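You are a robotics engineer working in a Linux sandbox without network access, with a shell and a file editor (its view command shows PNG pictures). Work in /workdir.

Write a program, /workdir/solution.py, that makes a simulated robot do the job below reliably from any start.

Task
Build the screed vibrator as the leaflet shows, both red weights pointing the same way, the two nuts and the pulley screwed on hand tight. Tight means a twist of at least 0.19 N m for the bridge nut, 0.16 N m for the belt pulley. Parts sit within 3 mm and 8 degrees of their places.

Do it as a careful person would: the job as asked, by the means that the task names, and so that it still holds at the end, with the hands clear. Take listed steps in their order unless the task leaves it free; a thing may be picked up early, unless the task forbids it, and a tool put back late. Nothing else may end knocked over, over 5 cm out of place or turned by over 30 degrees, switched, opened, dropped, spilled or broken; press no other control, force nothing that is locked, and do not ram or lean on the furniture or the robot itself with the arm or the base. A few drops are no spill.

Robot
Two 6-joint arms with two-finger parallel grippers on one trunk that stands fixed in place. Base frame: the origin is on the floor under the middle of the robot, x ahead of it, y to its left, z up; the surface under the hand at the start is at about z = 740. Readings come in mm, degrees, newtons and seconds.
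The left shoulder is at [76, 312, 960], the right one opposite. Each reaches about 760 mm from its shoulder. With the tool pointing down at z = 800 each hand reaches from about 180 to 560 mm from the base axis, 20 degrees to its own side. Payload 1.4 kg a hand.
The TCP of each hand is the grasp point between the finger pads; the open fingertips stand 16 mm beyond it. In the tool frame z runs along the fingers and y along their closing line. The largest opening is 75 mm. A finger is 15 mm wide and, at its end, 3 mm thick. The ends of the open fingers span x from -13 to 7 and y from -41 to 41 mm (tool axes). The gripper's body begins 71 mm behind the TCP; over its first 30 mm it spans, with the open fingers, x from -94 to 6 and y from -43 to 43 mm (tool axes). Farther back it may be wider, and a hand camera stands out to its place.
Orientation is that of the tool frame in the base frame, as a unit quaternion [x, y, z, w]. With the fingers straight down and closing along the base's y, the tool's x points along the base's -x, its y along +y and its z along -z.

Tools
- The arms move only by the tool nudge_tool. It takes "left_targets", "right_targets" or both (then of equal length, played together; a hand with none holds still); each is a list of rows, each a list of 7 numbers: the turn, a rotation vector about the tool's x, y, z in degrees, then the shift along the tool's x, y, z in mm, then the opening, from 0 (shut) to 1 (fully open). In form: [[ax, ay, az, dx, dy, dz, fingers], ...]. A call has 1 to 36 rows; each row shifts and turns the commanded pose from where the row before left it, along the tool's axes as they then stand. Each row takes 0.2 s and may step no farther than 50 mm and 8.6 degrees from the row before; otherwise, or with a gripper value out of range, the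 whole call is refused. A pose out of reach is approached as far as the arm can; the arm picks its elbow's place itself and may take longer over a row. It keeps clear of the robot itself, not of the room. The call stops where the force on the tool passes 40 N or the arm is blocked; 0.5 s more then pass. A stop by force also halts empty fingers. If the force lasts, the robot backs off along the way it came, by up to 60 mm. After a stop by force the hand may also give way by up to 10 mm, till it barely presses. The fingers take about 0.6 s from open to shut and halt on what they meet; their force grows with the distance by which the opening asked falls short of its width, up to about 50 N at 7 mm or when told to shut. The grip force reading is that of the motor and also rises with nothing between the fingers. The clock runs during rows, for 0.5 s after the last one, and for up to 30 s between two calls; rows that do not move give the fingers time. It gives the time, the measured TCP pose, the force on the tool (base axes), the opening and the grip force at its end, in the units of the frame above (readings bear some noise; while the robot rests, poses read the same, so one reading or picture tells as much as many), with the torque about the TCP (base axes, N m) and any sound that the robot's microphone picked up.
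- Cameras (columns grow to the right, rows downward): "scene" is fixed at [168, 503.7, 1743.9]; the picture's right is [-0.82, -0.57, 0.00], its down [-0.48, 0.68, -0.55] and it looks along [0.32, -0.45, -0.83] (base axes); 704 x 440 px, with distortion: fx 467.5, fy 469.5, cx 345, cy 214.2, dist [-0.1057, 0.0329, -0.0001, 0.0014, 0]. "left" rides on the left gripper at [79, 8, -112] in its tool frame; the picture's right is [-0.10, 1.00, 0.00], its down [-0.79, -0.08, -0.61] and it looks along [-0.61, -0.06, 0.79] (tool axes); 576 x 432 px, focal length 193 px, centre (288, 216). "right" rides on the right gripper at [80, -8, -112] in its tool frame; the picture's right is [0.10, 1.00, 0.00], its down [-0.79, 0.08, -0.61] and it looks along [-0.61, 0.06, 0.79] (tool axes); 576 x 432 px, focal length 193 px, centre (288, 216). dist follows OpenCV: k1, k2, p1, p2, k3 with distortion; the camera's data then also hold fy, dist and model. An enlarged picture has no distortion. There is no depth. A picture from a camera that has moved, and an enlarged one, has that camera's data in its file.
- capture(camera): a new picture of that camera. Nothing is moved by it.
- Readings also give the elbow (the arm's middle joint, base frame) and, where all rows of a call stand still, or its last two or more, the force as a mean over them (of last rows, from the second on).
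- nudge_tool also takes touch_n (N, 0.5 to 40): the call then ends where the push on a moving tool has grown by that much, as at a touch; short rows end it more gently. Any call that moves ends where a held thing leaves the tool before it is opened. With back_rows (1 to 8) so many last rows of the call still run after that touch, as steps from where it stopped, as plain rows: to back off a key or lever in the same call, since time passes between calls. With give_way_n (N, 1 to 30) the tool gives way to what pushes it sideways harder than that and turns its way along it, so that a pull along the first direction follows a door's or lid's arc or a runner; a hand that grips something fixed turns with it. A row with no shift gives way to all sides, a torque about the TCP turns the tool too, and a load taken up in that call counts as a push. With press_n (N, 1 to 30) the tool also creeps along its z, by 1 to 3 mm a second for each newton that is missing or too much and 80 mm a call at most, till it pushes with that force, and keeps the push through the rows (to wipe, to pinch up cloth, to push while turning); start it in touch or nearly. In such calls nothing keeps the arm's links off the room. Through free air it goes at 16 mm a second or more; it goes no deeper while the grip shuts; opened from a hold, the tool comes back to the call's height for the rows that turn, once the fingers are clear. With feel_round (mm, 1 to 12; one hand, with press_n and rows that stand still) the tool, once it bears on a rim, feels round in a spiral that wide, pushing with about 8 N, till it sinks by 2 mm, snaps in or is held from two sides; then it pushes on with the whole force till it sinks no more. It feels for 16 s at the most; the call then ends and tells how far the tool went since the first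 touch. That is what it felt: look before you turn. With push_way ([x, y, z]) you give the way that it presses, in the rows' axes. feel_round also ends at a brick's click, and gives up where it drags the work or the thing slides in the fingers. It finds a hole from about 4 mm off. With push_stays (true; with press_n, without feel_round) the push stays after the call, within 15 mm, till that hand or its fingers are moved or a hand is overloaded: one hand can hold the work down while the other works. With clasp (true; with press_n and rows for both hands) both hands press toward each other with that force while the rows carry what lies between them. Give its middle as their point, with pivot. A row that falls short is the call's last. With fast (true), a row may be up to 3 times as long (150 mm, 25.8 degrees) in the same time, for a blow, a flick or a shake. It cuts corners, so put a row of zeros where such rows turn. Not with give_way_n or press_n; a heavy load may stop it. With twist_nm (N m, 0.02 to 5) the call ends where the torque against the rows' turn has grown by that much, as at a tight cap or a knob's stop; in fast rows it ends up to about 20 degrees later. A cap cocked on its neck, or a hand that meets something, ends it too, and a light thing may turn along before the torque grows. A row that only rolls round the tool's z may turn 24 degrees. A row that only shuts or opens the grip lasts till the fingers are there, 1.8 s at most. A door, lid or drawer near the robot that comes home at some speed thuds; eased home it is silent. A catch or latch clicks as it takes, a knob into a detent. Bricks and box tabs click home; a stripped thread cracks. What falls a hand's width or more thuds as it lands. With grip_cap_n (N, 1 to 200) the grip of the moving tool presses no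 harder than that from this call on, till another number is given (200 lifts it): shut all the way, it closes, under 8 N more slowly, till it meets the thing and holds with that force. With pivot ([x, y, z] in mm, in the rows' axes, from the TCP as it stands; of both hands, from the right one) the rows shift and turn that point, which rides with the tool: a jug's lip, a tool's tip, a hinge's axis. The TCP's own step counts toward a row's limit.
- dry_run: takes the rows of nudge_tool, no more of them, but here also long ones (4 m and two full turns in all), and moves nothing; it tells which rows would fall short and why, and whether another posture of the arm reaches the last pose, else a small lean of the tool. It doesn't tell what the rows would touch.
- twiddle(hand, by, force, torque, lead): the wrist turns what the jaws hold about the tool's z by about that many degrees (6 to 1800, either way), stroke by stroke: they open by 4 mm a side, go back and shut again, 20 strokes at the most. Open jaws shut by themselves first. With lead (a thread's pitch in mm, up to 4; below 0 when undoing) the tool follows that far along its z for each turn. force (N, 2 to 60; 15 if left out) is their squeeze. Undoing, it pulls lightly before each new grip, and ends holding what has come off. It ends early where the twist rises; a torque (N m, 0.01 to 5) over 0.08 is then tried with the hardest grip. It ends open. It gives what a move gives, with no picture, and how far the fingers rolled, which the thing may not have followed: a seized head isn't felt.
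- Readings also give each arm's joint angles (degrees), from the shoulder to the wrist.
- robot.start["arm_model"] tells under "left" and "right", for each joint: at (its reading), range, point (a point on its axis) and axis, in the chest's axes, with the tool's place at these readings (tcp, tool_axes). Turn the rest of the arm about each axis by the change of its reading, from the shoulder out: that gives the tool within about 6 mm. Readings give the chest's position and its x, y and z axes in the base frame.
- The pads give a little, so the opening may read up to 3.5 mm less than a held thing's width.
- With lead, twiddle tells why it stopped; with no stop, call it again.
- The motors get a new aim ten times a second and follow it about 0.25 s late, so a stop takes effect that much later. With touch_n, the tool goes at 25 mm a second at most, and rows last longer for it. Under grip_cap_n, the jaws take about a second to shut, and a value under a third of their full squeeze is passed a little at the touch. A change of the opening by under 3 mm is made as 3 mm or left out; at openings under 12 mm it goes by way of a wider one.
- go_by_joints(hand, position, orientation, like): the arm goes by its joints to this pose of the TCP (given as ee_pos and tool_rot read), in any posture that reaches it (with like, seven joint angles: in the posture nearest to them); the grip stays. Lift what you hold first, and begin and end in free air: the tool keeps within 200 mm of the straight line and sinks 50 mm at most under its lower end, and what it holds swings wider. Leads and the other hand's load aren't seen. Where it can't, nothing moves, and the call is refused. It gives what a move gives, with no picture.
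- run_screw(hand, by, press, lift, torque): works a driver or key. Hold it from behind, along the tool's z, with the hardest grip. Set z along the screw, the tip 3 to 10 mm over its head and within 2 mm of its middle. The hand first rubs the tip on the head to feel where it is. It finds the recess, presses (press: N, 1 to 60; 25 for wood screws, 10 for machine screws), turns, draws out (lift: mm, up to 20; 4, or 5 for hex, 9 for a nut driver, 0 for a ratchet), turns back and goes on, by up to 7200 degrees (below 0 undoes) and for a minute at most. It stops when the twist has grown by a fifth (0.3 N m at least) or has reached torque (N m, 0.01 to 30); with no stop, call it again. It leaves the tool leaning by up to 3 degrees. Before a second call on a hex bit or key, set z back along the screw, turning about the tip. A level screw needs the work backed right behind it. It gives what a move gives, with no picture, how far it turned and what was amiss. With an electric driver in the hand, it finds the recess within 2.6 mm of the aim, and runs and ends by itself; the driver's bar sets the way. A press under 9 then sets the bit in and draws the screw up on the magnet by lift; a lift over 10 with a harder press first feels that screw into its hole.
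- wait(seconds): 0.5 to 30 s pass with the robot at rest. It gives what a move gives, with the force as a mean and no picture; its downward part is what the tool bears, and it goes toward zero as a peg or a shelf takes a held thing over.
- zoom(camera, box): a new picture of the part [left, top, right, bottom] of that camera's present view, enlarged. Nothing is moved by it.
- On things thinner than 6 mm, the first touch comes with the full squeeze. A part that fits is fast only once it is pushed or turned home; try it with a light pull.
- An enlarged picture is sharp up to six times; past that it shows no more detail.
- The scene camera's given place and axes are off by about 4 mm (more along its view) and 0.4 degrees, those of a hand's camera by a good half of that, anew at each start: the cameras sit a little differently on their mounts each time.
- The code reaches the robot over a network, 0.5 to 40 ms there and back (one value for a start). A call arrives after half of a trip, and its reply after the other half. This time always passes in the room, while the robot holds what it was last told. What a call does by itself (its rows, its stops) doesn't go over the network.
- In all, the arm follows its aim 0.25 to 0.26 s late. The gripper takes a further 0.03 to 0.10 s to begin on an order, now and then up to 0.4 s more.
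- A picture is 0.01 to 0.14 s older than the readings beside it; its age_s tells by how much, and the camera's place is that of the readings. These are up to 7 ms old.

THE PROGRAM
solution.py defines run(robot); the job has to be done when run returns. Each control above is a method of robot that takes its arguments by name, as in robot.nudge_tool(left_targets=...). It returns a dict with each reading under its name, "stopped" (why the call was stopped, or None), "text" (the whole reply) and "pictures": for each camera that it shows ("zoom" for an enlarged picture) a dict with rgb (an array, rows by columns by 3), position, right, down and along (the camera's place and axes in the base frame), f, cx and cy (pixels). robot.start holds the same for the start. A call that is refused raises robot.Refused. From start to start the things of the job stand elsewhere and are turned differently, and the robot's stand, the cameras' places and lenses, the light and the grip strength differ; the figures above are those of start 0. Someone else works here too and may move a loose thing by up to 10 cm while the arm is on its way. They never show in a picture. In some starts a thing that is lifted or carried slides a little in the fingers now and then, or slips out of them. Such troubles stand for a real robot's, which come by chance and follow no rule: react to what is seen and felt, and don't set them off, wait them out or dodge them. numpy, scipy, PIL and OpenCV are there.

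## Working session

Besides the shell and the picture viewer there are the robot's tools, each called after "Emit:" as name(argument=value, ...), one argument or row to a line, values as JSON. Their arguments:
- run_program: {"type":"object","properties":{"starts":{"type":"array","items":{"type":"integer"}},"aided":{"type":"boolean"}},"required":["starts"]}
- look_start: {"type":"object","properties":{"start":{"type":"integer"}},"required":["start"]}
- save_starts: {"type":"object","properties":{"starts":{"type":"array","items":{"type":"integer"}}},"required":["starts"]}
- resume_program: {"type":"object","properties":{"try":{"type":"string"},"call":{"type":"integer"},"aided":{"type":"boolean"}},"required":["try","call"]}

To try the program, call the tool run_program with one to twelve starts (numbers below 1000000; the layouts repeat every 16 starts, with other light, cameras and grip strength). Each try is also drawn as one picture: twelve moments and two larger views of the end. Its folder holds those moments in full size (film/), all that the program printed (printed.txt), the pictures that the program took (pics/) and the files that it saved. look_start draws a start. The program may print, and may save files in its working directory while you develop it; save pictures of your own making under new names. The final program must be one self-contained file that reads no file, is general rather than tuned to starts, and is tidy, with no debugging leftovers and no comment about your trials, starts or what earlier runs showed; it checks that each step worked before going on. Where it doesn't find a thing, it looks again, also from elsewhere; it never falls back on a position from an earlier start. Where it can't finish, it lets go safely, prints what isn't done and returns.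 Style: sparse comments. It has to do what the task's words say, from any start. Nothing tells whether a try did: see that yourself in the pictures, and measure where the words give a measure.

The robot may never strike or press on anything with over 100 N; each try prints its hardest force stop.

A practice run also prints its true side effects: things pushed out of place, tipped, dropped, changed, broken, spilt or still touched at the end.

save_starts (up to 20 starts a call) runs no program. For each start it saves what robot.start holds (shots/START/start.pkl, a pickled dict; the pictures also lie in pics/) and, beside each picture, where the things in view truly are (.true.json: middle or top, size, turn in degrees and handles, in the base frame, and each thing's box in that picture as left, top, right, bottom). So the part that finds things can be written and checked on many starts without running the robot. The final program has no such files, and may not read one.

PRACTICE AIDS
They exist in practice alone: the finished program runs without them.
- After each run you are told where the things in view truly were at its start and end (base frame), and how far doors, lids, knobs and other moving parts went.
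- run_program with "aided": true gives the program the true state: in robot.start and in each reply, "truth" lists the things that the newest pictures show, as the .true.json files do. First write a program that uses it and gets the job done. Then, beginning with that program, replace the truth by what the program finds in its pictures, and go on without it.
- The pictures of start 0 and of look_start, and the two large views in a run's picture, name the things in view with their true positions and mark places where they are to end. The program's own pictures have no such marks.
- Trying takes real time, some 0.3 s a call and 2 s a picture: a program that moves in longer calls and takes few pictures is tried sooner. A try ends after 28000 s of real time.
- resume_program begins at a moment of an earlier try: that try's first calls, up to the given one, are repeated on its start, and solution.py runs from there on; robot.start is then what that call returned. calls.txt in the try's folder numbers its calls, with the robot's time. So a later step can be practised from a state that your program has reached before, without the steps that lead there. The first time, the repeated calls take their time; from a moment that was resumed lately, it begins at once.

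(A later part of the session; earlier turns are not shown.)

```bash
cd /workdir; cat src/a_geo.py src/b_shapes.py
```

```text
"""Assembles the screed vibrator with two soft arms, guided by their hand cameras.

Poses are 4x4 matrices in mm and degrees. The arms' joint offsets are calibrated on the
fixed base plate, and every fine move is corrected from edge fits of the parts' outlines.
"""
from dataclasses import dataclass, field
from itertools import permutations, product

import cv2
import numpy as np
from scipy.optimize import least_squares
from scipy.spatial import ConvexHull
from scipy.spatial.transform import Rotation

SIDE = {"left": 1, "right": -1}
NOMINAL_BENCH = 740.0
UP = np.array([0.0, 0.0, 1.0])


class Trouble(Exception):
    """A step did not work out."""


class Slipped(Trouble):
    """The part is no longer held as it was."""


# ---------------------------------------------------------------- frames and kinematics

def cos_sin(angle):
    return np.cos(np.radians(angle)), np.sin(np.radians(angle))


def rx(angle):
    c, s = cos_sin(angle)
    return np.array([[1, 0, 0], [0, c, -s], [0, s, c]])


def ry(angle):
    c, s = cos_sin(angle)
    return np.array([[c, 0, s], [0, 1, 0], [-s, 0, c]])


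def rz(angle):
    c, s = cos_sin(angle)
    return np.array([[c, -s, 0], [s, c, 0], [0, 0, 1]])


def rot(vector):
    return cv2.Rodrigues(np.radians(np.asarray(vector, float)))[0]


def rotvec(T):
    return Rotation.from_matrix(T[:3, :3]).as_rotvec(degrees=True)


def frame(R=None, p=(0, 0, 0)):
    T = np.eye(4)
    if R is not None:
        T[:3, :3] = R
    T[:3, 3] = p
    return T


def shift(x=0.0, y=0.0, z=0.0):
    return frame(p=(x, y, z))


def spin(angle):
    return frame(rz(angle))


def inv(T):
    return frame(T[:3, :3].T, -T[:3, :3].T @ T[:3, 3])


def apply(T, points):
    return np.asarray(points, float) @ T[:3, :3].T + T[:3, 3]


def norm(v):
    return float(np.linalg.norm(v))


def wrap(angle, period=360):
    return (angle + period / 2) % period - period / 2


def bearing_of(v):
    return float(np.degrees(np.arctan2(v[1], v[0])))


def lean_of(T):
    return float(np.degrees(np.arccos(np.clip(T[2, 2], -1, 1))))


def upright(T):
    axis = np.cross(T[:3, 2], UP)
    return frame(rot(axis / max(norm(axis), 1e-9) * lean_of(T)) @ T[:3, :3], T[:3, 3])


def tool_axes(heading, tilt, roll=0):
    """Fingers down, then tilted to point along the heading; the camera trails."""
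    return rz(heading) @ ry(180 - tilt) @ rz(roll)


def between(A, B, step, turn):
    """Poses from A (left out) to B, at most step and turn apart."""
    D = inv(A) @ B
    v = rotvec(D)
    n = int(max(1, np.ceil(norm(D[:3, 3]) / step), np.ceil(norm(v) / turn)))
    return [A @ frame(rot(v * i / n), D[:3, 3] * i / n) for i in range(1, n + 1)]


UPPER_ARM, FOREARM, WRIST, HAND = 264.0, np.array([-60.0, 0, 245]), 74.0, np.array([44, 0, 166.4])


def shoulder(side):
    return np.array([60.0, 300.0 * side, 960.0])


def forward(side, q):
    pitch = ry(q[1] + q[2] + q[3])
    R = pitch @ rx(q[4]) @ rz(q[5])
    p = (20, 0, 0) + UPPER_ARM * ry(q[1])[:, 2] + ry(q[1] + q[2]) @ FOREARM + WRIST * pitch[:, 2] + R @ HAND
    return frame(rz(q[0]), shoulder(side)) @ frame(R, p)


def inverse(side, T):
    """Joint angles for a tool pose; beyond reach the elbow comes out straight."""
    w = T[:3, 3] - T[:3, :3] @ HAND - shoulder(side)
    swing = bearing_of(w)
    M = rz(-swing) @ T[:3, :3]
    pitch = np.arctan2(M[0, 2], M[2, 2]) % (2 * np.pi)
    r, z = np.hypot(w[0], w[1]) - 20 - WRIST * np.sin(pitch), w[2] - WRIST * np.cos(pitch)
    fore = norm(FOREARM)
    bend = np.arccos(np.clip((r * r + z * z - UPPER_ARM ** 2 - fore ** 2) / (2 * UPPER_ARM * fore), -1, 1))
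    lift = np.arctan2(r, z) - np.arctan2(fore * np.sin(bend), UPPER_ARM + fore * np.cos(bend))
    elbow = bend + np.arctan2(-FOREARM[0], FOREARM[2])
    rest = lift, elbow, pitch - lift - elbow, -np.arcsin(np.clip(M[1, 2], -1, 1)), np.arctan2(M[1, 0], M[1, 1])
    return np.array([swing, *np.degrees(rest)])


def joint_margin(side, q):
    low, high = (-66, -80, 24, -85, -82, -114), (140, 112, 165, 85, 82, 114)
    q = q * (side, 1, 1, 1, 1, 1)
    return float(min((q - low).min(), (high - q).min()))


# ---------------------------------------------------------------- shapes

def arc(radius, start, stop, count):
    return radius * np.column_stack(cos_sin(np.linspace(start, stop, count)))


def hexagon(flats, turn=0):
    return arc(flats / np.sqrt(3), turn, turn + 300, 6)


def rounded(hx, hy, radius):
    corner = arc(radius, 0, 90, 5) + (hx - radius, hy - radius)
    return np.vstack([corner, corner[::-1] * (-1, 1), -corner, corner[::-1] * (1, -1)])


class Outline:
    """A circle (given by its radius) or a convex polygon around the origin."""

    def __init__(self, form):
        self.radius = float(form) if np.isscalar(form) else None
        self.xy = arc(form, 0, 352.5, 48) if self.radius else np.array(form, float)
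        self.sides = np.roll(self.xy, -1, 0) - self.xy
        self.lengths = np.hypot(*self.sides.T)
        self.extent = np.hypot(*self.xy.T).max()
        dense = self.along(self.lengths.sum() / 400)[0]
        angles = np.arctan2(dense[:, 1], dense[:, 0])
        self.polar = np.sort(angles), np.hypot(*dense.T)[np.argsort(angles)]

    def along(self, step):
        ends = np.r_[0, np.cumsum(self.lengths)]
        n = max(12, int(ends[-1] / step))
        if self.radius:
            unit = arc(1, 0, 360 - 360 / n, n)
            return self.radius * unit, unit[:, ::-1] * (-1, 1)
        t = (np.arange(n) + 0.5) / n * ends[-1]
        i = np.searchsorted(ends, t) - 1
        way = self.sides[i] / self.lengths[i, None]
        return self.xy[i] + way * (t - ends[i])[:, None], way

    def depth(self, x, y):
        return (self.radius or np.interp(np.arctan2(y, x), *self.polar)) - np.hypot(x, y)


class Solid:
    """Upright prism. Edges to fit: t(op), b(ottom), s(ides), and the bore's top (i) and bottom (j)."""

    def __init__(self, form, z0, z1, bore=None, at=(0, 0), edges="tbsij", step=1.5):
        self.outer, self.bore = Outline(form), None if bore is None else Outline(bore)
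        self.z0, self.z1, self.at, self.edges, self.step = z0, z1, np.array(at, float), edges, step
        points, ways = [np.zeros((0, 3))], [np.zeros((0, 3))]
        for key, outline, z in (("t", self.outer, z1), ("b", self.outer, z0), ("i", self.bore, z1), ("j", self.bore, z0)):
            if key in edges and outline:
                p, d = outline.along(step)
                points.append(np.c_[p + self.at, np.full(len(p), z)])
                ways.append(np.c_[d, np.zeros(len(p))])
        self.points, self.ways = np.vstack(points), np.vstack(ways)

    def samples(self, eye):
        if "s" not in self.edges:
            return self.points, self.ways
        e, xy = eye[:2] - self.at, self.outer.xy
        if self.outer.radius:
            half = np.degrees(np.arccos(min(1, self.outer.radius / max(norm(e), 1e-6))))
            xy = arc(self.outer.radius, bearing_of(e) - half, bearing_of(e) + half, 2)
        elif len(xy) != 6:
            seen = np.arctan2((xy - e) @ (-e[1], e[0]), (e - xy) @ e)
            xy = xy[[seen.argmin(), seen.argmax()]]
        n = max(2, int((self.z1 - self.z0) / self.step))
        z = self.z0 + (np.arange(n) + 0.5) / n * (self.z1 - self.z0)
        sides = np.c_[np.repeat(xy + self.at, n, 0), np.tile(z, len(xy))]
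        return np.vstack([self.points, sides]), np.vstack([self.ways, np.tile(UP, (len(sides), 1))])

    def hides(self, points, eye):
        ray = eye - points
        rise = np.where(abs(ray[:, 2]) < 1e-6, 1e-6, ray[:, 2])
        ta, tb = (self.z0 + 0.15 - points[:, 2]) / rise, (self.z1 - 0.15 - points[:, 2]) / rise
        p, run = points[:, :2] - self.at, (ray[:, :2] ** 2).sum(1) + 1e-9
        middle = -(p * ray[:, :2]).sum(1) / run
        miss = ((p + middle[:, None] * ray[:, :2]) ** 2).sum(1)
        half = np.sqrt(np.maximum(0, self.outer.extent ** 2 - miss) / run)
        t0 = np.maximum(np.clip(np.minimum(ta, tb), 0, 1), middle - half)
        t1 = np.minimum(np.clip(np.maximum(ta, tb), 0, 1), middle + half)
        k, hidden = np.flatnonzero(t1 > t0), np.zeros(len(points), bool)
        if len(k):
            t = t0[k, None] + (t1 - t0)[k, None] * np.linspace(0, 1, 9)
            x, y = p[k, :1] + t * ray[k, :1], p[k, 1:] + t * ray[k, 1:2]
            inside = self.outer.depth(x, y) > 0.25
            if self.bore:
                inside &= self.bore.depth(x, y) < -0.25
            hidden[k] = inside.any(1)
        return hidden


class Wire:
    """A polyline of edges that hides nothing."""

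    def __init__(self, corners, step=1.2):
        corners = np.array(corners, float)
        sides = np.diff(corners, axis=0)
        lengths = np.linalg.norm(sides, axis=1)
        counts = np.maximum(4, lengths / step).astype(int)
        self.points = np.vstack([a + d * (np.arange(n)[:, None] + 0.5) / n for a, d, n in zip(corners, sides, counts)])
        self.ways = np.repeat(sides / lengths[:, None], counts, 0)

    def samples(self, eye):
        return self.points, self.ways

    def hides(self, points, eye):
        return np.zeros(len(points), bool)


class Hull:
    """A convex body that only hides."""

    def __init__(self, corners):
        self.planes = np.unique(ConvexHull(corners).equations.round(6), axis=0)

    def hides(self, points, eye):
        a = points @ self.planes[:, :3].T + self.planes[:, 3]
        b = self.planes[:, :3] @ eye + self.planes[:, 3]
        t = a / np.where(a == b, 1e-9, a - b)
        enter = np.where((a > 0) & (b <= 0), t, 0).max(1)
        leave = np.where((a <= 0) & (b > 0), t, 1).min(1)
        return (enter < leave) & ~((a > 0) & (b > 0)).any(1)


def box(hx, hy, z0, z1, radius=0.0, at=(0, 0)):
    """An obstacle with rounded upright edges: pose, half sizes, radius."""
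    return shift(*at, (z0 + z1) / 2), (hx, hy, (z1 - z0) / 2), radius


def drum(radius, z0, z1, at=(0, 0)):
    return box(radius, radius, z0, z1, radius, at)


@dataclass(eq=False)
class Kind:
    name: str
    shape: list
    boxes: list
    height: float
    period: int = 0          # turn that maps it onto itself; 0 if round
    width: float = 0.0       # between the fingers
    tip: float = 3.0         # height of the fingertips on it
    grip_at: tuple = (0, 0)
    grip_turns: tuple = ()   # headings of the hand, in its axes; any if empty
    middle: tuple = (0, 0)
    radius: float = field(init=False)

    def __post_init__(self):
        self.radius = max(np.hypot(*(s.outer.xy + s.at - self.middle).T).max() for s in self.shape)


POST_Y, STUD_TOP, BRIDGE_LEVEL, SEAT_FLOOR = 72.0, 118.7, 89.8, 18.5
POSTS = [(0, -POST_Y), (0, POST_Y)]


def base_shape():
    shape = [Solid(rounded(50, 100, 8.6), 0, 11.7, edges="tb", step=4),
             Solid(26.9, 11.7, 24.7, bore=20.35, edges="tbi", step=3),
             Solid(20.35, 11.7, SEAT_FLOOR, bore=10.9, edges="ti", step=3)]
    shape += [Solid(12.1, 11.7, 12.7, at=at, edges="t", step=3) for at in product((-35, 35), (-82, 82))]
    for at in POSTS:
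        shape += [Solid(12.9, 17.7, BRIDGE_LEVEL, at=at, edges="ts", step=3),
                  Solid(15.9, 11.7, 12.7, at=at, edges="b", step=4),
                  Solid(7.9, BRIDGE_LEVEL, STUD_TOP - 1.5, at=at, edges="bs", step=2),
                  Solid(6.4, STUD_TOP - 1.5, STUD_TOP, at=at, edges="t", step=2)]
    return shape


def bridge_shape():
    corner = arc(12, 0, 90, 4) + (4, 4)
    arm = np.vstack([corner, [(-54, 16), (-54, -16)], corner[::-1] * (1, -1)])
    shape = [Solid(26.87, 0, 14, bore=12.85, edges="ti", step=2),
             *(Solid(arm * s, 0, 14, bore=8.47, at=(POST_Y * s, 0), edges="ti", step=2) for s in (-1, 1))]
    for body, other in permutations(shape, 2):
        outside = other.outer.depth(*(body.points[:, :2] - other.at).T) < 0
        body.points, body.ways = body.points[outside], body.ways[outside]
    return shape


WEIGHT_OUTLINE = np.vstack([[(24, -11.8)], arc(18.07, 30, 150, 7), [(-24, -11.8)], arc(52, 242.5, 297.5, 9)])
SIXTHS = tuple(range(0, 360, 60))

BASE = Kind("base", base_shape(),
            [box(50, 100, 0, 13, 8), drum(27, 0, 24.7), *(drum(7, 0, 22, at) for at in product((-35, 35), (-82, 82))),
             *(drum(13, 0, BRIDGE_LEVEL, at) for at in POSTS), *(drum(8, 0, STUD_TOP, at) for at in POSTS)], 11.7, 180)
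BEARING = Kind("bearing",
               [Solid(20, 0, 11.15, bore=8.7, edges="t", step=2), Solid(18.86, 11.15, 12, bore=9.3, edges="t", step=2),
                Solid(16.75, 11.9, 12, bore=12.03, edges="ti"), Solid(11.5, 11.15, 12, bore=9.28, edges="i")],
               [drum(20, 0, 12)], 12, width=40, tip=5)
SHAFT = Kind("shaft",
             [Solid(8.35, 0, 12, edges=""), Solid(15, 12, 17.2, edges="t"), Solid(14.3, 17.2, 17.9, edges=""),
              Solid(hexagon(19.1), 17.9, 69.1, edges="tbs"), Solid(8.35, 69.1, 89.8, edges="tbs"),
              Solid(5.9, 90.8, 100.5, edges="s"), Solid(4.42, 100.5, 102, edges="t")],
             [drum(15, 0, 18), drum(11, 0, 69), drum(8.5, 0, 102)], 102, 60, width=19.1, tip=52, grip_turns=SIXTHS)
WEIGHT = Kind("weight", [Solid(WEIGHT_OUTLINE, 0, 18, bore=hexagon(19.67))],
              [box(24, 21, 0, 18, 4, (0, -31)), drum(18.1, 0, 18)], 18, 360,
              width=48, tip=4, grip_at=(0, -24), grip_turns=(90, 270), middle=(0, -17))
SPACER = Kind("spacer", [Solid(16, 0.56, 12.35, bore=11.6, edges="tb"), Solid(15.37, 12.35, 13, bore=12.15, edges="ti")],
              [drum(16, 0, 13)], 13, width=32)
BRIDGE = Kind("bridge", bridge_shape(), [box(88, 16, 0, 14, 12), drum(27, 0, 14)], 14, 180,
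              width=53.8, grip_turns=tuple(a + b for a in (0, 180) for b in (0, -12, 12, -24, 24)))
NUT = Kind("nut", [Solid(hexagon(24), 0, 13, bore=8.23, edges="ti", step=1)], [drum(13.5, 0, 13)], 13, 60,
           width=24, grip_turns=SIXTHS)
PULLEY = Kind("pulley",
              [Solid(28, 0.4, 4.4, edges="tbs"), Solid(18, 4.4, 15.4, edges=""), Solid(28, 15.4, 19.4, bore=22, edges="bs"),
               Solid(27.5, 19.4, 20, bore=22, edges="ti"), Solid(22, 16, 17, edges=""), Solid(11, 17, 20, bore=6.34, edges="ti")],
              [drum(28, 0, 20)], 20, width=56, tip=2)
BLOCK = Kind("block", [Solid(rounded(40, 40, 4.3), 0, 30, bore=9, edges="tbi", step=2.5)], [box(40, 40, 0, 30)], 30, 90)


# ---------------------------------------------------------------- the gripper

FULL_OPENING = 75.0
FINGER_LEVELS = (15.0, -13.0, -37.0, -47.0, -63.0)
FINGER_BACK = (-7.5, -40.0, -68.0, -94.0, -94.0)
FINGER_THICKNESS = (3.0, 7.6, 17.5, 24.0, 34.0)
FINGER_FRONT = 6.2


def finger_edges(opening):
    corners = np.array([(5.8, 17.2, -36), (5.8, 7.56, -12.7), (5.9, 2.7, 14.6), (5.9, 0, 14.6), (-7.4, 0, 14.6), (-38.1, 0, -29)])
    return [Wire((corners + (0, opening / 2 + 0.1, 0)) * (1, s, 1)) for s in (-1, 1)]


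def gripper_hulls(opening):
    sections = [np.array(list(product((back - 1, FINGER_FRONT + 0.5), (opening / 2, opening / 2 + thick + 1), [z + 0.3])))
                for z, back, thick in zip(FINGER_LEVELS, FINGER_BACK, FINGER_THICKNESS)]
    hulls = [Hull(np.vstack([sections[i], sections[j]]) * (1, s, 1)) for i, j in ((0, 1), (1, 4)) for s in (-1, 1)]
    return hulls + [Hull(list(product((-94, 10), (-46, 46), (-62, -104)))), Hull(list(product((-76, -10), (-32, 32), (-104, -240))))]


def shell(xs, ys, zs, step):
    axes = [np.linspace(a, b, int(abs(b - a) / step) + 2) for a, b in (xs, ys, zs)]
    grid = np.array(list(product(*axes)))
    return grid[((grid == grid.min(0)) | (grid == grid.max(0))).any(1)]


def finger_cloud():
    slices = []
    for z in (15, 11, 7, 2, -4, -11, -19, -28, -37, -47, -55):
        back, thick = (np.interp(-z, np.negative(FINGER_LEVELS), v) for v in (FINGER_BACK, FINGER_THICKNESS))
        slices.append(np.c_[np.unique(shell((back, FINGER_FRONT), (0, thick), (0, 0), 7 if z > 0 else 12)[:, :2], axis=0)])
        slices[-1] = np.c_[slices[-1], np.full(len(slices[-1]), z)]
    return np.vstack(slices)


FINGER_CLOUD = finger_cloud()
BODY_CLOUD = np.vstack([shell((-94, 8), (-43, 43), (-64, -101), 13), shell((-76, -12), (-32, 32), (-110, -250), 33),
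                        shell((0, 70), (-8, 8), (-118, -134), 17), shell((72, 100), (-22, 22), (-106, -138), 15)])


def gripper_cloud(opening):
    finger = FINGER_CLOUD + (0, opening / 2, 0)
    return np.vstack([finger, finger * (1, -1, 1), BODY_CLOUD])


class Obstacles:
    def __init__(self, boxes, floor):
        poses, halves, radii = zip(*boxes)
        self.into, self.floor = np.array([inv(T) for T in poses]), floor
        self.half, self.radius = np.array(halves, float)[:, None], np.array(radii, float)[:, None]

    def gaps(self, points, pick=slice(None)):
        into, radius = self.into[pick], self.radius[pick]
        d = abs(points @ into[:, :3, :3].transpose(0, 2, 1) + into[:, None, :3, 3]) - self.half[pick]
        x, y = d[..., 0] + radius, d[..., 1] + radius
        flat = np.hypot(np.maximum(x, 0), np.maximum(y, 0)) + np.minimum(np.maximum(x, y), 0) - radius
        return np.hypot(np.maximum(flat, 0), np.maximum(d[..., 2], 0)) + np.minimum(np.maximum(flat, d[..., 2]), 0)

    def clearance(self, points, enough=40.0):
        middle = (points.min(0) + points.max(0)) / 2
        near = self.gaps(middle[None])[:, 0] < np.linalg.norm(points - middle, axis=1).max() + enough
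        return float(self.gaps(points, near).min(initial=enough))
```

```bash
cd /workdir; cat src/c_vision.py src/d_hand.py
```

```text
# ---------------------------------------------------------------- edge fitting

@dataclass
class Fit:
    pose: np.ndarray     # in the camera's frame
    quality: float       # share of the expected edges that are there
    seen: float = 0.0    # share of the unobstructed edges that are in view


def hidden_by(shape, points, eye):
    return np.any([body.hides(points, eye) for body in shape], 0)


class View:
    """A picture; poses of things are in the camera's frame."""

    def __init__(self, picture):
        self.rgb, self.f = picture["rgb"], picture["f"]
        self.centre = np.array([picture["cx"], picture["cy"]]) - 0.5
        self.size = np.array(self.rgb.shape[1::-1])
        axes = np.array([picture["right"], picture["down"], picture["along"]], float).T
        self.told = frame(Rotation.from_matrix(axes).as_matrix(), picture["position"])
        self.image = cv2.GaussianBlur(np.sqrt(self.rgb.astype(np.float32) + 8) * 16, (0, 0), 0.8)
        self.blockers, self.joints, self.hand = [], None, None

    def pixels(self, X):
        return self.f * X[..., :2] / np.maximum(X[..., 2:], 1e-3) + self.centre

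    def covers(self, X):
        uv = self.pixels(X)
        return (X[..., 2] > 20) & ((uv > 3) & (uv < self.size - 4)).all(-1)

    def shows(self, X, others=()):
        keep = self.covers(X)
        for shape, T in (*others, *self.blockers):
            keep[keep] = ~hidden_by(shape, apply(inv(T), X[keep]), inv(T)[:3, 3])
        return keep

    def sample(self, uv, image=None):
        uv = uv.astype(np.float32)
        return cv2.remap(self.image if image is None else image, uv[..., 0], uv[..., 1],
                         cv2.INTER_LINEAR, borderMode=cv2.BORDER_REPLICATE)

    def edges(self, shape, T, others=()):
        """Visible edge points and directions of a shape, and the share of them that nothing else hides."""
        eye = inv(T)[:3, 3]
        points, ways = (np.vstack(a) for a in zip(*(body.samples(eye) for body in shape)))
        sight = (eye - points) / np.linalg.norm(eye - points, axis=1)[:, None]
        own = ~hidden_by(shape, points, eye) & (abs((sight * ways).sum(1)) < 0.98)
        keep = self.shows(apply(T, points[own]), others)
        return points[own][keep], ways[own][keep], keep.sum() / max(1, own.sum())

    def match(self, uv, normals, sigma):
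        """Offset along each normal to the likeliest edge, and its weight."""
        reach = int(2.5 * sigma + 2)
        k = np.arange(-reach, reach + 0.1, 0.5)
        line, along = uv[:, None] + k[:, None] * normals[:, None], normals[:, None, ::-1] * (1, -1)
        profile = sum(self.sample(line + o * along) for o in (-1.5, 0, 1.5)) / 3
        slope = np.linalg.norm(profile[:, 2:] - profile[:, :-2], axis=2)
        a, b, c = slope[:, :-2], slope[:, 1:-1], slope[:, 2:]
        peak = (b >= a) & (b > c)
        at = np.where(peak, k[2:-2] + 0.25 * (a - c) / np.minimum(a - 2 * b + c, -1e-6), 0)
        weight = peak * b * b / (b * b + 100) * np.exp(-0.5 * (at / sigma) ** 2)
        best = np.arange(len(uv)), weight.argmax(1)
        return at[best], weight[best]

    def refine(self, shape, T, spread, sigmas=(5, 4, 3, 2, 1.5, 1, 1), others=(), prior=None):
        """Fits a pose to the edges; spread is its prior's sigmas (turns, shifts) in the shape's axes."""
        prior, stiffness = T if prior is None else prior, np.diag(1 / np.square(np.array(spread, float)))
        for sigma in sigmas:
            points, ways, seen = self.edges(shape, T, others)
            if len(points) < 12:
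                return Fit(T, 0.0)
            X = apply(T, points)
            uv = self.pixels(X)
            normals = (self.pixels(X + 0.2 * ways @ T[:3, :3].T) - uv)[:, ::-1] * (1, -1)
            normals /= np.linalg.norm(normals, axis=1)[:, None] + 1e-9
            offset, weight = self.match(uv, normals, sigma)
            pull = np.c_[normals, -(normals * X[:, :2]).sum(1) / X[:, 2]] * self.f / X[:, 2:] @ T[:3, :3]
            J, E, x = np.c_[np.radians(np.cross(points, pull)), pull], inv(T) @ prior, np.zeros(6)
            back = stiffness @ np.r_[rotvec(E), E[:3, 3]]
            for _ in range(4):
                w = weight / (1 + ((offset - J @ x) / (0.5 * sigma)) ** 2) / (1 + sigma) ** 2
                x = np.linalg.solve(J.T @ (J * w[:, None]) + stiffness, J.T @ (w * offset) + back)
            T = T @ frame(rot(x[:3]), x[3:])
        return Fit(T, float(np.mean(np.minimum(1, 2 * weight) * (abs(offset - J @ x) < 1))), seen)

    def edge_field(self, plane, half, cell):
        """The picture resampled onto a plane, as doubled edge directions."""
        axis = np.arange(-int(half / cell), int(half / cell) + 1) * cell
        X = plane[:3, 3] + axis[None, :, None] * plane[:3, 0] + axis[:, None, None] * plane[:3, 1]
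        pixels = cell * self.f / norm(plane[:3, 3])
        flat = self.sample(self.pixels(X), cv2.GaussianBlur(self.image, (0, 0), 0.45 * pixels) if pixels > 1.5 else None)
        gx, gy = (cv2.Sobel(flat, cv2.CV_32F, *d, scale=0.125) for d in ((1, 0), (0, 1)))
        xx, yy, xy = (gx * gx).sum(2), (gy * gy).sum(2), (gx * gy).sum(2)
        directions = np.dstack([xx - yy, 2 * xy]) * (self.covers(X) / (xx + yy + 150))[..., None]
        return cv2.GaussianBlur(directions.astype(np.float32), (0, 0), 0.8)

    def search(self, shape, plane, poses, radius, cell, others=(), count=3):
        """Slides the shape, in each of the poses, along the plane; gives the best scores and poses."""
        eye, stamps = inv(plane)[:3, 3], []

        def flatten(P):
            return (eye + (P - eye) * (-eye[2] / np.minimum(P[:, 2] - eye[2], -1))[:, None])[:, :2]

        for T in poses:
            points, ways, seen = self.edges(shape, T, others)
            if len(points) >= 12:
                xy = flatten(apply(inv(plane) @ T, points))
                stamps.append((T, xy, flatten(apply(inv(plane) @ T, points + 0.1 * ways)) - xy))
        if not stamps:
            return []
        n = int(min(220, max(abs(xy).max() for _, xy, _ in stamps)) / cell) + 1
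        directions, found = self.edge_field(plane, n * cell + radius, cell), []
        for T, xy, ways in stamps:
            stamp = np.zeros((2 * n + 1, 2 * n + 1, 2), np.float32)
            ij, doubled = np.clip(np.round(xy / cell).astype(int) + n, 0, 2 * n), 2 * np.arctan2(ways[:, 1], ways[:, 0])
            np.add.at(stamp, (ij[:, 1], ij[:, 0]), -np.c_[np.cos(doubled), np.sin(doubled)] / len(xy))
            score = cv2.matchTemplate(directions, stamp, cv2.TM_CCORR)
            for _ in range(count if len(stamps) < 4 else 1):
                i, j = np.unravel_index(score.argmax(), score.shape)
                move = plane[:3, :2] @ ((j, i) - np.array(score.shape[::-1]) // 2) * cell
                found.append((float(score[i, j]), shift(*move) @ T))
                cv2.circle(score, (int(j), int(i)), 3, -1, -1)
        return sorted(found, key=lambda hit: -hit[0])[:count]

    def locate(self, kind, guess, radius, spread, turns=(0,), lifts=(0,), cell=0.7, others=(), count=3):
        """Finds a thing that stands about like guess, within radius and at one of the turns and lifts."""
        hits, middle = [], shift(*kind.middle)
        for lift in lifts:
            centred = guess @ middle @ shift(z=lift)
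            poses = [centred @ spin(turn) @ inv(middle) for turn in turns]
            hits += self.search(kind.shape, centred @ shift(z=kind.height), poses, radius, cell, others, count)
        first = min(9.0, max(3.0, 1.5 * cell * self.f / norm(guess[:3, 3])))
        sigmas = (*np.geomspace(first, 1, 7), 1)
        fits = [self.refine(kind.shape, T, spread, sigmas, others) for _, T in sorted(hits, key=lambda hit: -hit[0])[:count]]
        return max(fits, key=lambda fit: fit.quality, default=Fit(guess, 0.0))


# ---------------------------------------------------------------- one arm

class Hand:
    """An arm with its gripper and camera. Poses are true ones unless they are called readings."""

    def __init__(self, robot, name):
        self.robot, self.name, self.side = robot, name, SIDE[name]
        self.note(robot.start)
        self.command, self.jaws = self.reading, FULL_OPENING
        self.mount = inv(self.reading) @ View(robot.start["pictures"][name]).told
        self.eye, self.flange, self.offsets = self.mount, np.eye(4), np.zeros(6)
        self.fix = np.eye(4)      # what the last picture of the base adds to the model
        self.held = None
        self.parked = False

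    def note(self, reply):
        n = self.name
        if n + "_ee_pos" in reply:
            self.reading = frame(Rotation.from_quat(reply[n + "_tool_rot"]).as_matrix(), reply[n + "_ee_pos"])
            self.opening = reply[n + "_opening"]
            self.force, self.torque = np.array(reply[n + "_ft_force"]), np.array(reply[n + "_torque"])

    def model(self, joints):
        return forward(self.side, joints + self.offsets) @ self.flange

    def pose(self):
        return self.fix @ self.model(inverse(self.side, self.reading))

    def joints_for(self, T):
        return inverse(self.side, inv(self.fix) @ T @ inv(self.flange)) - self.offsets

    def reading_for(self, T):
        return forward(self.side, self.joints_for(T))

    def margin(self, T):
        return joint_margin(self.side, self.joints_for(T))

    def rows(self, readings):
        steps = [inv(A) @ B for A, B in zip([self.command, *readings], readings)]
        return [[float(v) for v in (*rotvec(D), *D[:3, 3], self.jaws / FULL_OPENING)] for D in steps]

    def play(self, readings, **options):
        """Commands these readings row by row; tells why the arm stopped early, if it did."""
        self.parked = False
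        for i in range(0, len(readings), 36):
            chunk = readings[i:i + 36]
            self.reply = self.robot.nudge_tool(**{self.name + "_targets": self.rows(chunk)}, **options)
            self.note(self.reply)
            stopped = self.reply["stopped"] or ("out of reach" if "out of reach" in self.reply["text"] else None)
            self.command = self.reading if stopped or "press_n" in options else chunk[-1]
            if stopped:
                log("stopped", self.name, stopped)  #DBG
                if self.held and "left the tool" in stopped:
                    raise Slipped(f"the {self.held.kind.name} slipped out")
                return stopped
        return None

    def slide(self, move, step=12.0, rest=0, **options):
        """Moves by a displacement given in the room's axes, keeping the command's lead."""
        here = self.pose()
        lead = self.reading @ inv(self.command)
        path = [inv(lead) @ self.reading_for(T) for T in between(here, move @ here, step, 6)]
        return self.play(path + path[-1:] * rest, **options)

    def error(self, goal, point=(0, 0, 0)):
        """How far a point of the tool and the tool's axes are from where the goal has them."""
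        here = self.pose()
        return apply(goal, point) - apply(here, point), rotvec(goal @ inv(here))

    def settle(self, goal, within=1.0, tries=5, step=12.0):
        for _ in range(tries):
            miss, turn = self.error(goal)
            if norm(miss) < within and norm(turn) < within:
                return True
            if self.slide(goal @ inv(self.pose()), step):
                return False
        return norm(self.error(goal)[0]) < 2 * within

    def swing(self, waypoints, rest=2):
        """Goes through joint waypoints."""
        path, q = [], inverse(self.side, self.command)
        for target in waypoints:
            for n in range(1, 400):
                leg = [forward(self.side, q + (target - q) * i / n) for i in range(n + 1)]
                steps = [inv(A) @ B for A, B in zip(leg, leg[1:])]
                if all(norm(D[:3, 3]) < 36 and np.trace(D[:3, :3]) > 1 + 2 * cos_sin(7.5)[0] for D in steps):
                    break
            path, q = path + leg[1:], target
        return self.play(path + path[-1:] * rest)

    def set_jaws(self, width, **options):
        self.jaws = float(np.clip(width, 0, FULL_OPENING))
        self.play([self.command] * 2, **options)

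    def view_of(self, picture):
        view = View(picture)
        view.hand, view.joints = self, inverse(self.side, view.told @ inv(self.mount))
        view.blockers = [(gripper_hulls(self.opening), inv(self.eye))]
        if self.held:
            view.blockers.append((self.held.kind.shape, inv(self.eye) @ self.held.in_hand))
        return view

    def zoom(self, left, top, width):
        width = int(np.clip(width, 96, 576)) // 4 * 4
        left, top = int(np.clip(left, 0, 576 - width)), int(np.clip(top, 0, 432 - width * 3 // 4))
        reply = self.robot.zoom(camera=self.name, box=[left, top, left + width, top + width * 3 // 4])
        self.note(reply)
        return self.view_of(reply["pictures"]["zoom"])

    def look(self, point, radius):
        """A picture enlarged around a ball in the room."""
        X = apply(inv(self.pose() @ self.eye), point)
        u, v = (288, 216) + 193.4 * X[:2] / max(X[2], 20)
        width = np.clip(2.7 * 193.4 * radius * norm(X) / max(X[2], 20) ** 2, 96, 576)
        return self.zoom(u - width / 2, v - width * 3 / 8, width)

    def camera(self, view):
        return self.fix @ self.model(view.joints) @ self.eye

    def find_fingers(self):
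        """Places the camera relative to the fingertips."""
        view, start = self.zoom(180, 135, 216), inv(self.mount)
        view.blockers = []
        nudges = [np.zeros(3), *(3.5 * s * axis for axis in np.eye(3) for s in (-1, 1))]
        fit = max((view.refine(finger_edges(self.opening), start @ shift(*d), (0.1, 0.1, 0.1, 4, 4, 4),
                               (8, 6, 4, 3, 2, 1.5, 1, 1), prior=start) for d in nudges), key=lambda f: f.quality)
        log("fingers", self.name, fit.quality, (self.mount @ fit.pose)[:3, 3])  #DBG
        keep("fingers", view, finger_edges(self.opening), fit.pose)  #DBG
        if fit.quality > 0.5:
            self.eye = inv(fit.pose)
        return fit.quality > 0.5
```

```bash
cd /workdir; cat src/e_bench.py src/g_plan.py src/h_skills.py
```

```text
# ---------------------------------------------------------------- what is where

@dataclass(eq=False)
class Part:
    kind: Kind
    pose: np.ndarray
    state: str = "loose"         # loose, held, fitted, lost or fixture
    in_hand: np.ndarray = None

    def middle(self):
        return apply(self.pose, (*self.kind.middle, self.kind.height / 2))

    def boxes(self):
        return [(self.pose @ T, half, radius) for T, half, radius in self.kind.boxes]

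    def cloud(self):
        return np.vstack([np.c_[xy + s.at, np.full(len(xy), z)] for s in self.kind.shape
                          for xy in [s.outer.along(9)[0]] for z in np.linspace(s.z0, s.z1, int((s.z1 - s.z0) / 15) + 2)])


ROBOT_BOXES = [box(130, 402, 700, 880, at=(52, 0)), drum(45, 860, 1800),
               *(drum(50, 860, 1010, (60, 300 * s)) for s in (-1, 1))]


def posture(side, swing, reach, height, tilt):
    """Joint angles with the TCP that far from the shoulder, at that height over the bench."""
    p = shoulder(side) * (1, 1, 0) + rz(swing) @ (reach, 0, NOMINAL_BENCH + height)
    return inverse(side, frame(tool_axes(swing, tilt), p))


def yellow(rgb):
    r, g, b = cv2.GaussianBlur(rgb, (0, 0), 1).astype(float).transpose(2, 0, 1) + 1
    return (b < 0.3 * r) & (g > 0.6 * r) & (g < 0.95 * r) & (r > 70)


class Bench:
    """Knows the base, the parts and the obstacles, and moves the hands among them."""

    def __init__(self, robot):
        self.robot = robot
        self.hands = [Hand(robot, name) for name in SIDE]
        self.base, self.level = None, NOMINAL_BENCH
        self.parts, self.clutter, self.sightings = [], [], []

    def obstacles(self, without=(), robot=True):
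        boxes = self.clutter + ROBOT_BOXES * robot
        for part in [self.base, *self.parts]:
            if part and part.state not in ("held", "lost") and part not in without:
                boxes += part.boxes()
        return Obstacles(boxes, self.level)

    def screens(self, view, without=()):
        """The things that may hide others in this view."""
        into = inv(view.hand.camera(view))
        return [(p.kind.shape, into @ p.pose) for p in [self.base, *self.parts]
                if p and p.state not in ("held", "lost") and p not in without
                and view.covers(apply(into, p.middle() + 0.7 * p.kind.radius * np.r_[np.eye(3), -np.eye(3)])).any()]

    # ---- calibration

    def calibrate(self):
        """Fits the joint offsets and the base's pose to all sightings of the base and of parts on the bench."""
        yaw0, origin = bearing_of(self.base.pose[:, 0]), self.base.pose[:3, 3].copy()
        spread = np.tile([2.5] * 6 + [0.25] * 3 + [0.8] * 3, 2)

        def adopt(x):
            self.base.pose, self.level = frame(rz(yaw0 + x[3]), origin + x[:3]), origin[2] + x[2]
            for hand, v in zip(self.hands, x[4:].reshape(2, 12)):
                hand.offsets, hand.flange, hand.fix = v[:6], frame(rot(v[6:9]), v[9:]), np.eye(4)

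        def misses(x):
            adopt(x)
            out = [x[4:] / spread, [(self.level - NOMINAL_BENCH) / 4]]
            for hand, joints, seen, is_base in self.sightings:
                T = hand.model(joints) @ hand.eye @ seen
                if is_base:
                    E = inv(self.base.pose) @ T
                    out += [np.degrees([E[2, 1], E[0, 2], E[1, 0]]) / 0.2, E[:3, 3] / 1.2]
                else:
                    out += [np.degrees(T[:2, 2]) / 0.8, [(T[2, 3] - self.level) / 1.5]]
            return np.concatenate(out)

        x = np.r_[np.zeros(4), np.ravel([np.r_[h.offsets, rotvec(h.flange), h.flange[:3, 3]] for h in self.hands])]
        fit = least_squares(misses, x, loss="soft_l1", f_scale=2.0, max_nfev=25, ftol=1e-4, x_scale="jac")
        adopt(fit.x)
        log("cal", len(self.sightings), self.base.pose[:3, 3], bearing_of(self.base.pose[:, 0]), fit.fun[25:].std())  #DBG

    def spot_base(self):
        """The biggest yellow patch on the bench."""
        best, cell = (5000.0, None), 4.0
        x, y = np.meshgrid(np.arange(-100, 900, cell), np.arange(-900, 900, cell))
        ground = np.dstack([x, y, np.full(x.shape, NOMINAL_BENCH + 12)])
        near = np.hypot(x - 60, abs(y) - 300) < 680
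        for swing, tilt in ((-15, 28), (25, 28), (-15, 12), (25, 12), (60, 20)):
            for hand in self.hands:
                hand.swing([posture(hand.side, swing * hand.side, 290, 330, tilt)])
                view = hand.zoom(0, 0, 576)
                X = apply(inv(hand.camera(view)), ground)
                mask = (view.sample(view.pixels(X), yellow(view.rgb).astype(np.uint8)) > 0) & view.covers(X) & near
                mask = cv2.morphologyEx(mask.astype(np.uint8), cv2.MORPH_CLOSE, np.ones((5, 5)))
                count, labels = cv2.connectedComponents(mask)
                for label in range(1, count):
                    if (labels == label).sum() * cell ** 2 > best[0]:
                        best = (labels == label).sum() * cell ** 2, ground[labels == label].mean(0)
                self.park(hand)
            log("yellow", swing, tilt, best)  #DBG
            if best[0] > 14000:
                break
        if best[1] is None:
            raise Trouble("the base plate is not in sight")
        return best[1] * (1, 1, 0) + NOMINAL_BENCH * UP

    def viewpoint(self, hand, point, turn, tilt, roll, height):
        """Joints that bring the point into the free part of the picture, or None."""
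        radial = bearing_of(point - shoulder(hand.side))
        for more in range(0, 46, 5):
            R = tool_axes(radial + turn * (1 - more / 60), tilt + more) @ rx(roll)
            ray = R @ (-0.26, 0, 0.97)
            eye = R @ hand.eye[:3, 3]
            if ray[2] > -0.35:
                break
            T = frame(R, point - eye + ray * (height + eye[2]) / ray[2])
            far = norm((T[:3, 3] - shoulder(hand.side))[:2]) > 215
            if hand.margin(T) > 4 and far and Obstacles(ROBOT_BOXES, 0).clearance(apply(T, BODY_CLOUD)) > 30:
                return hand.joints_for(T)
        return None

    def sight_base(self, hand, radius, turns, lifts):
        view = hand.look(self.base.pose[:3, 3] + 35 * UP, 105 + radius / 2)
        guess = inv(hand.camera(view)) @ self.base.pose
        fit = view.locate(BASE, guess, radius, (6, 6, 10, 30, 30, 30), turns, lifts, cell=2.2, count=4)
        log("base", hand.name, fit.quality, fit.seen)  #DBG
        keep("base", view, BASE.shape, fit.pose)  #DBG
        if fit.quality < 0.58 or fit.seen < 0.5:
            return False
        if not self.sightings:
            T = hand.camera(view) @ fit.pose
            if T[:2, 0] @ T[:2, 3] < 0:
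                fit.pose, T = fit.pose @ spin(180), T @ spin(180)
            self.base.pose = frame(rz(bearing_of(T[:, 0])), T[:3, 3])
        self.sightings.append((hand, view.joints, fit.pose, True))
        self.calibrate()
        return True

    def get_bearings(self):
        for hand in self.hands:
            hand.set_jaws(FULL_OPENING)
        self.base = Part(BASE, shift(*self.spot_base()), "fixture")
        views = [(0, 15, 0, 210), (35, 15, 0, 190), (-35, 15, 0, 190), (0, -5, 0, 190), (0, 38, 0, 180),
                 (15, 20, 22, 230), (-15, 20, -22, 230), (0, 10, 0, 280)]
        for hand in sorted(self.hands, key=lambda h: norm(shoulder(h.side) - self.base.pose[:3, 3])):
            good, knows_fingers = 0, False
            for spec in views:
                joints = self.viewpoint(hand, self.base.pose[:3, 3], *spec)
                if joints is None:
                    continue
                hand.swing([joints], rest=3)
                knows_fingers = knows_fingers or hand.find_fingers()
                turns = range(0, 180, 5) if not self.sightings else range(-8, 9, 4) if good < 2 else (-2, 2)
                good += self.sight_base(hand, 90 if good == 0 else 35, turns, (-24, -12, 0, 12, 24) if good < 2 else (-8, 0, 8))
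                if good == 7:
                    break
            self.park(hand)
        if len(self.sightings) < 3:
            raise Trouble("the base plate could not be measured")

    # ---- moving about

    def cloud(self, hand):
        points = gripper_cloud(hand.opening)
        return np.vstack([points, apply(hand.held.in_hand, hand.held.cloud())]) if hand.held else points

    def raised(self, hand, joints, rise):
        """The posture with the tool higher up, drawn in or tilted as far as the joints need it."""
        T = forward(hand.side, joints)
        inward = -rz(joints[0])[:, 0]
        for back in range(0, 80, 5):
            q = inverse(hand.side, shift(*(rise * UP + back * inward)) @ T)
            if q[2] > 28 or rise == 0:
                break
        q[3] = min(q[3], 84)
        return q

    def travel(self, hand, joints, rest=2):
        """Goes to a posture over the lowest route that is clear."""
        for other in self.hands:
            if other is not hand:
                self.park(other)
        self.route(hand, joints, rest)

    def route(self, hand, joints, rest):
        obstacles, cloud = self.obstacles(), self.cloud(hand)
        start = inverse(hand.side, hand.reading)

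        def gap(q):
            points = apply(hand.model(q), cloud)
            return min(obstacles.clearance(points), points[:, 2].min() - self.level)

        def slack(waypoints):
            worst = np.inf
            for a, b in zip([start, *waypoints], waypoints):
                n = int(max(abs(b - a)[:3].max() / 2.5, abs(b - a).max() / 6)) + 1
                for i in range(1, n + 1):
                    q = a + (b - a) * i / n
                    wanted = min(28, *(g - 2 + 0.5 * abs(q - end).max() for end, g in ends))
                    worst = min(worst, gap(q) - wanted)
                    if worst < best[0]:
                        return worst
            return worst

        ends, best = [(q, gap(q)) for q in (start, joints)], (-np.inf, None)
        heights = [hand.model(q)[2, 3] - self.level for q in (start, joints)]
        for level in (0, 90, 130, 175, 220, 270):
            waypoints = [self.raised(hand, q, level - h) for q, h in zip((start, joints), heights) if level > h + 5] + [joints]
            best = max(best, (slack(waypoints), waypoints), key=lambda b: b[0])
            if best[0] >= 0:
                break
        if best[0] < -14:
            raise Trouble("there is no clear way for the arm")
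        if hand.swing(best[1], rest):
            raise Trouble("the arm was stopped on its way")

    def park(self, hand):
        if not hand.parked:
            joints = posture(hand.side, 75 * hand.side, 260, 320, 15)
            self.route(hand, joints, 0)
            hand.parked = True


# ---------------------------------------------------------------- choosing grips

PAD = np.array([-1.0, 0.0, 9.0])
FINGERTIP = np.array([(FINGER_FRONT, 0, 15.0), (-7.5, 0, 15.0)])
HOVER = 45.0
TILTS = (8, 15, 22, 29, 36, 42)


def grip_on(kind, turn, tilt, tip):
    """The tool's pose in the part's axes."""
    R = tool_axes(turn, tilt)
    p = (*kind.grip_at, 0) - R @ PAD
    return frame(R, (*p[:2], tip - (FINGERTIP @ R[2]).min()))


def turns_of(kind):
    return range(0, 360, kind.period or 10)


@dataclass
class Plan:
    score: float
    hand: Hand
    grip: np.ndarray
    gap: float
    goal: np.ndarray = None


class Planner:
    """Rates hand poses for one part among the things as they lie now."""

    def __init__(self, bench, part):
        self.bench, self.part, self.kind = bench, part, part.kind
        self.others, self.rated = bench.obstacles([part]), {}

    def rate(self, hand, T, opening, rises):
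        """Higher is better; None if the hand cannot move along the upright line there."""
        key = hand.name, opening, rises, (T[:3] * (50, 50, 50, 1)).round().astype(int).tobytes()
        if key not in self.rated:
            self.rated[key] = None
            joints = [hand.joints_for(shift(z=rise) @ T) for rise in (rises[0], rises[-1])]
            margin = min(joint_margin(hand.side, q) for q in joints)
            if margin < 0:
                return None
            cloud = apply(T, gripper_cloud(opening))
            room = cloud[np.tile(FINGER_CLOUD[:, 2] < -10, 2).tolist() + [True] * len(BODY_CLOUD), 2].min() - self.bench.level - 3
            for rise in rises:
                room = min(room, self.others.clearance(cloud + rise * UP, 14))
                if room < 2.5:
                    return None
            self.rated[key] = (min(room, 12) - 0.5 * max(0, 7 - room) + 0.3 * min(margin, 12)
                               - 0.02 * abs(joints[0][5]) - 0.02 * abs(joints[0][4]))
        return self.rated[key]

    def grips(self, pose, tip):
        for turn, tilt in product(self.kind.grip_turns or range(0, 360, 10), TILTS):
            yield grip_on(self.kind, turn, tilt, tip), -0.08 * abs(tilt - 20)

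    def picks(self, hand, pose, tip):
        own = Obstacles(self.kind.boxes, 0)
        for grip, merit in self.grips(pose, tip):
            for gap, cost in ((7.0, 0), (4.0, 3)):
                opening = min(self.kind.width + 2 * gap, FULL_OPENING)
                score = self.rate(hand, pose @ grip, opening, (0, 14, HOVER))
                if score is not None and own.clearance(apply(grip, BODY_CLOUD)) > 4:
                    yield Plan(score + merit - cost, hand, grip, gap)
                    break

    def placing(self, hand, grip, goals, rises):
        rated = [(self.rate(hand, goal @ grip, self.kind.width + 8, rises), goal) for goal in goals]
        return max(((score, goal) for score, goal in rated if score is not None), key=lambda r: r[0], default=(None, None))

    def transfer(self, pose, goals, rises, tip, hands=None):
        """The best way to take the part from that pose straight to one of the goals."""
        best = None
        for hand in hands or self.bench.hands:
            for plan in self.picks(hand, pose, tip):
                score, plan.goal = self.placing(hand, plan.grip, goals, rises)
                if score is not None and (best is None or plan.score + score > best.score):
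                    best, plan.score = plan, plan.score + score
        return best


# ---------------------------------------------------------------- handling parts

class Worker:
    def __init__(self, bench):
        self.bench = bench

    def sight(self, hand, part, radius):
        """Looks at a loose part and updates its pose; tells whether it was there."""
        kind, bench = part.kind, self.bench
        view = hand.look(part.middle(), max(kind.radius, kind.height / 2) + radius + 3)
        camera = hand.camera(view)
        wide = radius > 8
        turns = (0,) if not kind.period else range(0, kind.period, 6) if wide else (-4, 0, 4)
        others = bench.screens(view, [part])
        fit = view.locate(kind, inv(camera) @ part.pose, radius, (0.7, 0.7, 6, 9, 9, 4), turns,
                          (-4, 0, 4) if wide else (0,), max(0.6, kind.radius / 60), others)
        log("sight", kind.name, fit.quality, fit.seen, (camera @ fit.pose)[:3, 3] - part.pose[:3, 3], lean_of(camera @ fit.pose))  #DBG
        keep("sight", view, kind.shape, fit.pose, others)  #DBG
        if fit.quality < 0.5 or fit.seen < 0.35:
            return False
        if not kind.period:
            fit.pose = fit.pose @ spin(bearing_of(part.pose[:, 0]) - bearing_of((camera @ fit.pose)[:, 0]))
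        else:
            fit.pose = fit.pose @ spin(kind.period * round(wrap(bearing_of(part.pose[:, 0]) - bearing_of((camera @ fit.pose)[:, 0])) / kind.period))
        part.pose = upright(camera @ fit.pose)
        self.sighting = (hand, view.joints, fit.pose, False)
        return True

    def inspect(self, hand):
        """Measures how the held part sits in the fingers."""
        part, kind = hand.held, hand.held.kind
        if abs(hand.opening - kind.width + 1.5) > 4:
            raise Slipped(f"the {kind.name} is not in the fingers")
        view = hand.look(apply(hand.pose() @ part.in_hand, (*kind.middle, kind.height / 2)), max(kind.radius, kind.height / 2) + 7)
        view.blockers.pop()
        guess = inv(hand.eye) @ part.in_hand
        fit = view.refine(kind.shape, guess, (3, 3, 3, 3, 3, 3), (9, 7, 5, 4, 3, 2, 1.5, 1, 1))
        if fit.quality < 0.7:
            wider = view.locate(kind, guess, 7, (5, 5, 5, 4, 4, 4), lifts=(-3, 0, 3), cell=0.5, count=4)
            fit = max(fit, wider, key=lambda f: f.quality)
        keep("held", view, kind.shape, fit.pose)  #DBG
        moved = inv(guess) @ fit.pose
        log("held", kind.name, fit.quality, fit.seen, moved[:3, 3], rotvec(moved), hand.opening)  #DBG
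        if fit.quality < 0.45:
            raise Slipped(f"the {kind.name} sits askew in the fingers")
        part.in_hand = hand.eye @ fit.pose

    def take(self, part, plan):
        hand, kind, bench = plan.hand, part.kind, self.bench
        hand.fix = np.eye(4)
        hand.jaws = min(kind.width + 2 * plan.gap, FULL_OPENING)
        bench.travel(hand, hand.joints_for(shift(z=HOVER) @ part.pose @ plan.grip))
        if not self.sight(hand, part, 25):
            return False
        bench.sightings.append(self.sighting)
        for rise, within in ((HOVER, 2.5), (max(kind.height - kind.tip, 8) + 7 if kind is not SHAFT else 25, 1.2)):
            hand.settle(shift(z=rise) @ part.pose @ plan.grip, within)
        if not self.sight(hand, part, 6):
            return False
        goal = part.pose @ plan.grip
        hand.settle(shift(z=rise) @ goal, 1.5)
        hand.settle(shift(z=3) @ goal, 2.5, 2, 6)
        hand.settle(goal, 1.0, 4)
        log("grip error", *hand.error(goal))  #DBG
        part.in_hand = inv(hand.pose()) @ part.pose
        part.in_hand[1, 3] = inv(plan.grip)[1, 3]
        hand.set_jaws(0)
        hand.held, part.state = part, "held"
        hand.slide(shift(z=HOVER - 10), 8, rest=1)
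        self.inspect(hand)
        return True

    def orient(self, hand):
        """Corrects the hand's pose by a picture of the base."""
        bench = self.bench
        view = hand.look(bench.base.pose[:3, 3] + 45 * UP, 105)
        others, guess = bench.screens(view, [bench.base]), inv(hand.camera(view)) @ bench.base.pose
        fit = view.refine(BASE.shape, guess, (2, 2, 2, 6, 6, 6), (5, 4, 3, 2, 1.5, 1, 1), others)
        if fit.quality < 0.65:
            fit = max(fit, view.locate(BASE, guess, 15, (2, 2, 2, 6, 6, 6), (-2, 0, 2), (-5, 0, 5), 1.5, others), key=lambda f: f.quality)
        keep("orient", view, BASE.shape, fit.pose, others)  #DBG
        log("orient", fit.quality, fit.seen, (inv(guess) @ fit.pose)[:3, 3], rotvec(inv(guess) @ fit.pose))  #DBG
        if fit.quality < 0.45:
            raise Trouble("the base plate is not recognised")
        hand.fix = bench.base.pose @ inv(hand.model(view.joints) @ hand.eye @ fit.pose)

    def offset(self, hand, goal):
        """Where the held part is, in the axes of its goal: shift and turn."""
        E = inv(goal) @ hand.pose() @ hand.held.in_hand
        return E[:3, 3], rotvec(E)

    def aim(self, hand, goal, within, tries=8):
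        """Brings the held part to the goal, by pictures."""
        for _ in range(tries):
            self.orient(hand)
            miss, turn = self.offset(hand, goal)
            log("aim", miss, turn)  #DBG
            if norm(miss[:2]) < within and abs(miss[2]) < 2 and norm(turn) < 1:
                return True
            hand.settle(goal @ inv(hand.held.in_hand), 0.7 * within, 3)
        return False
```

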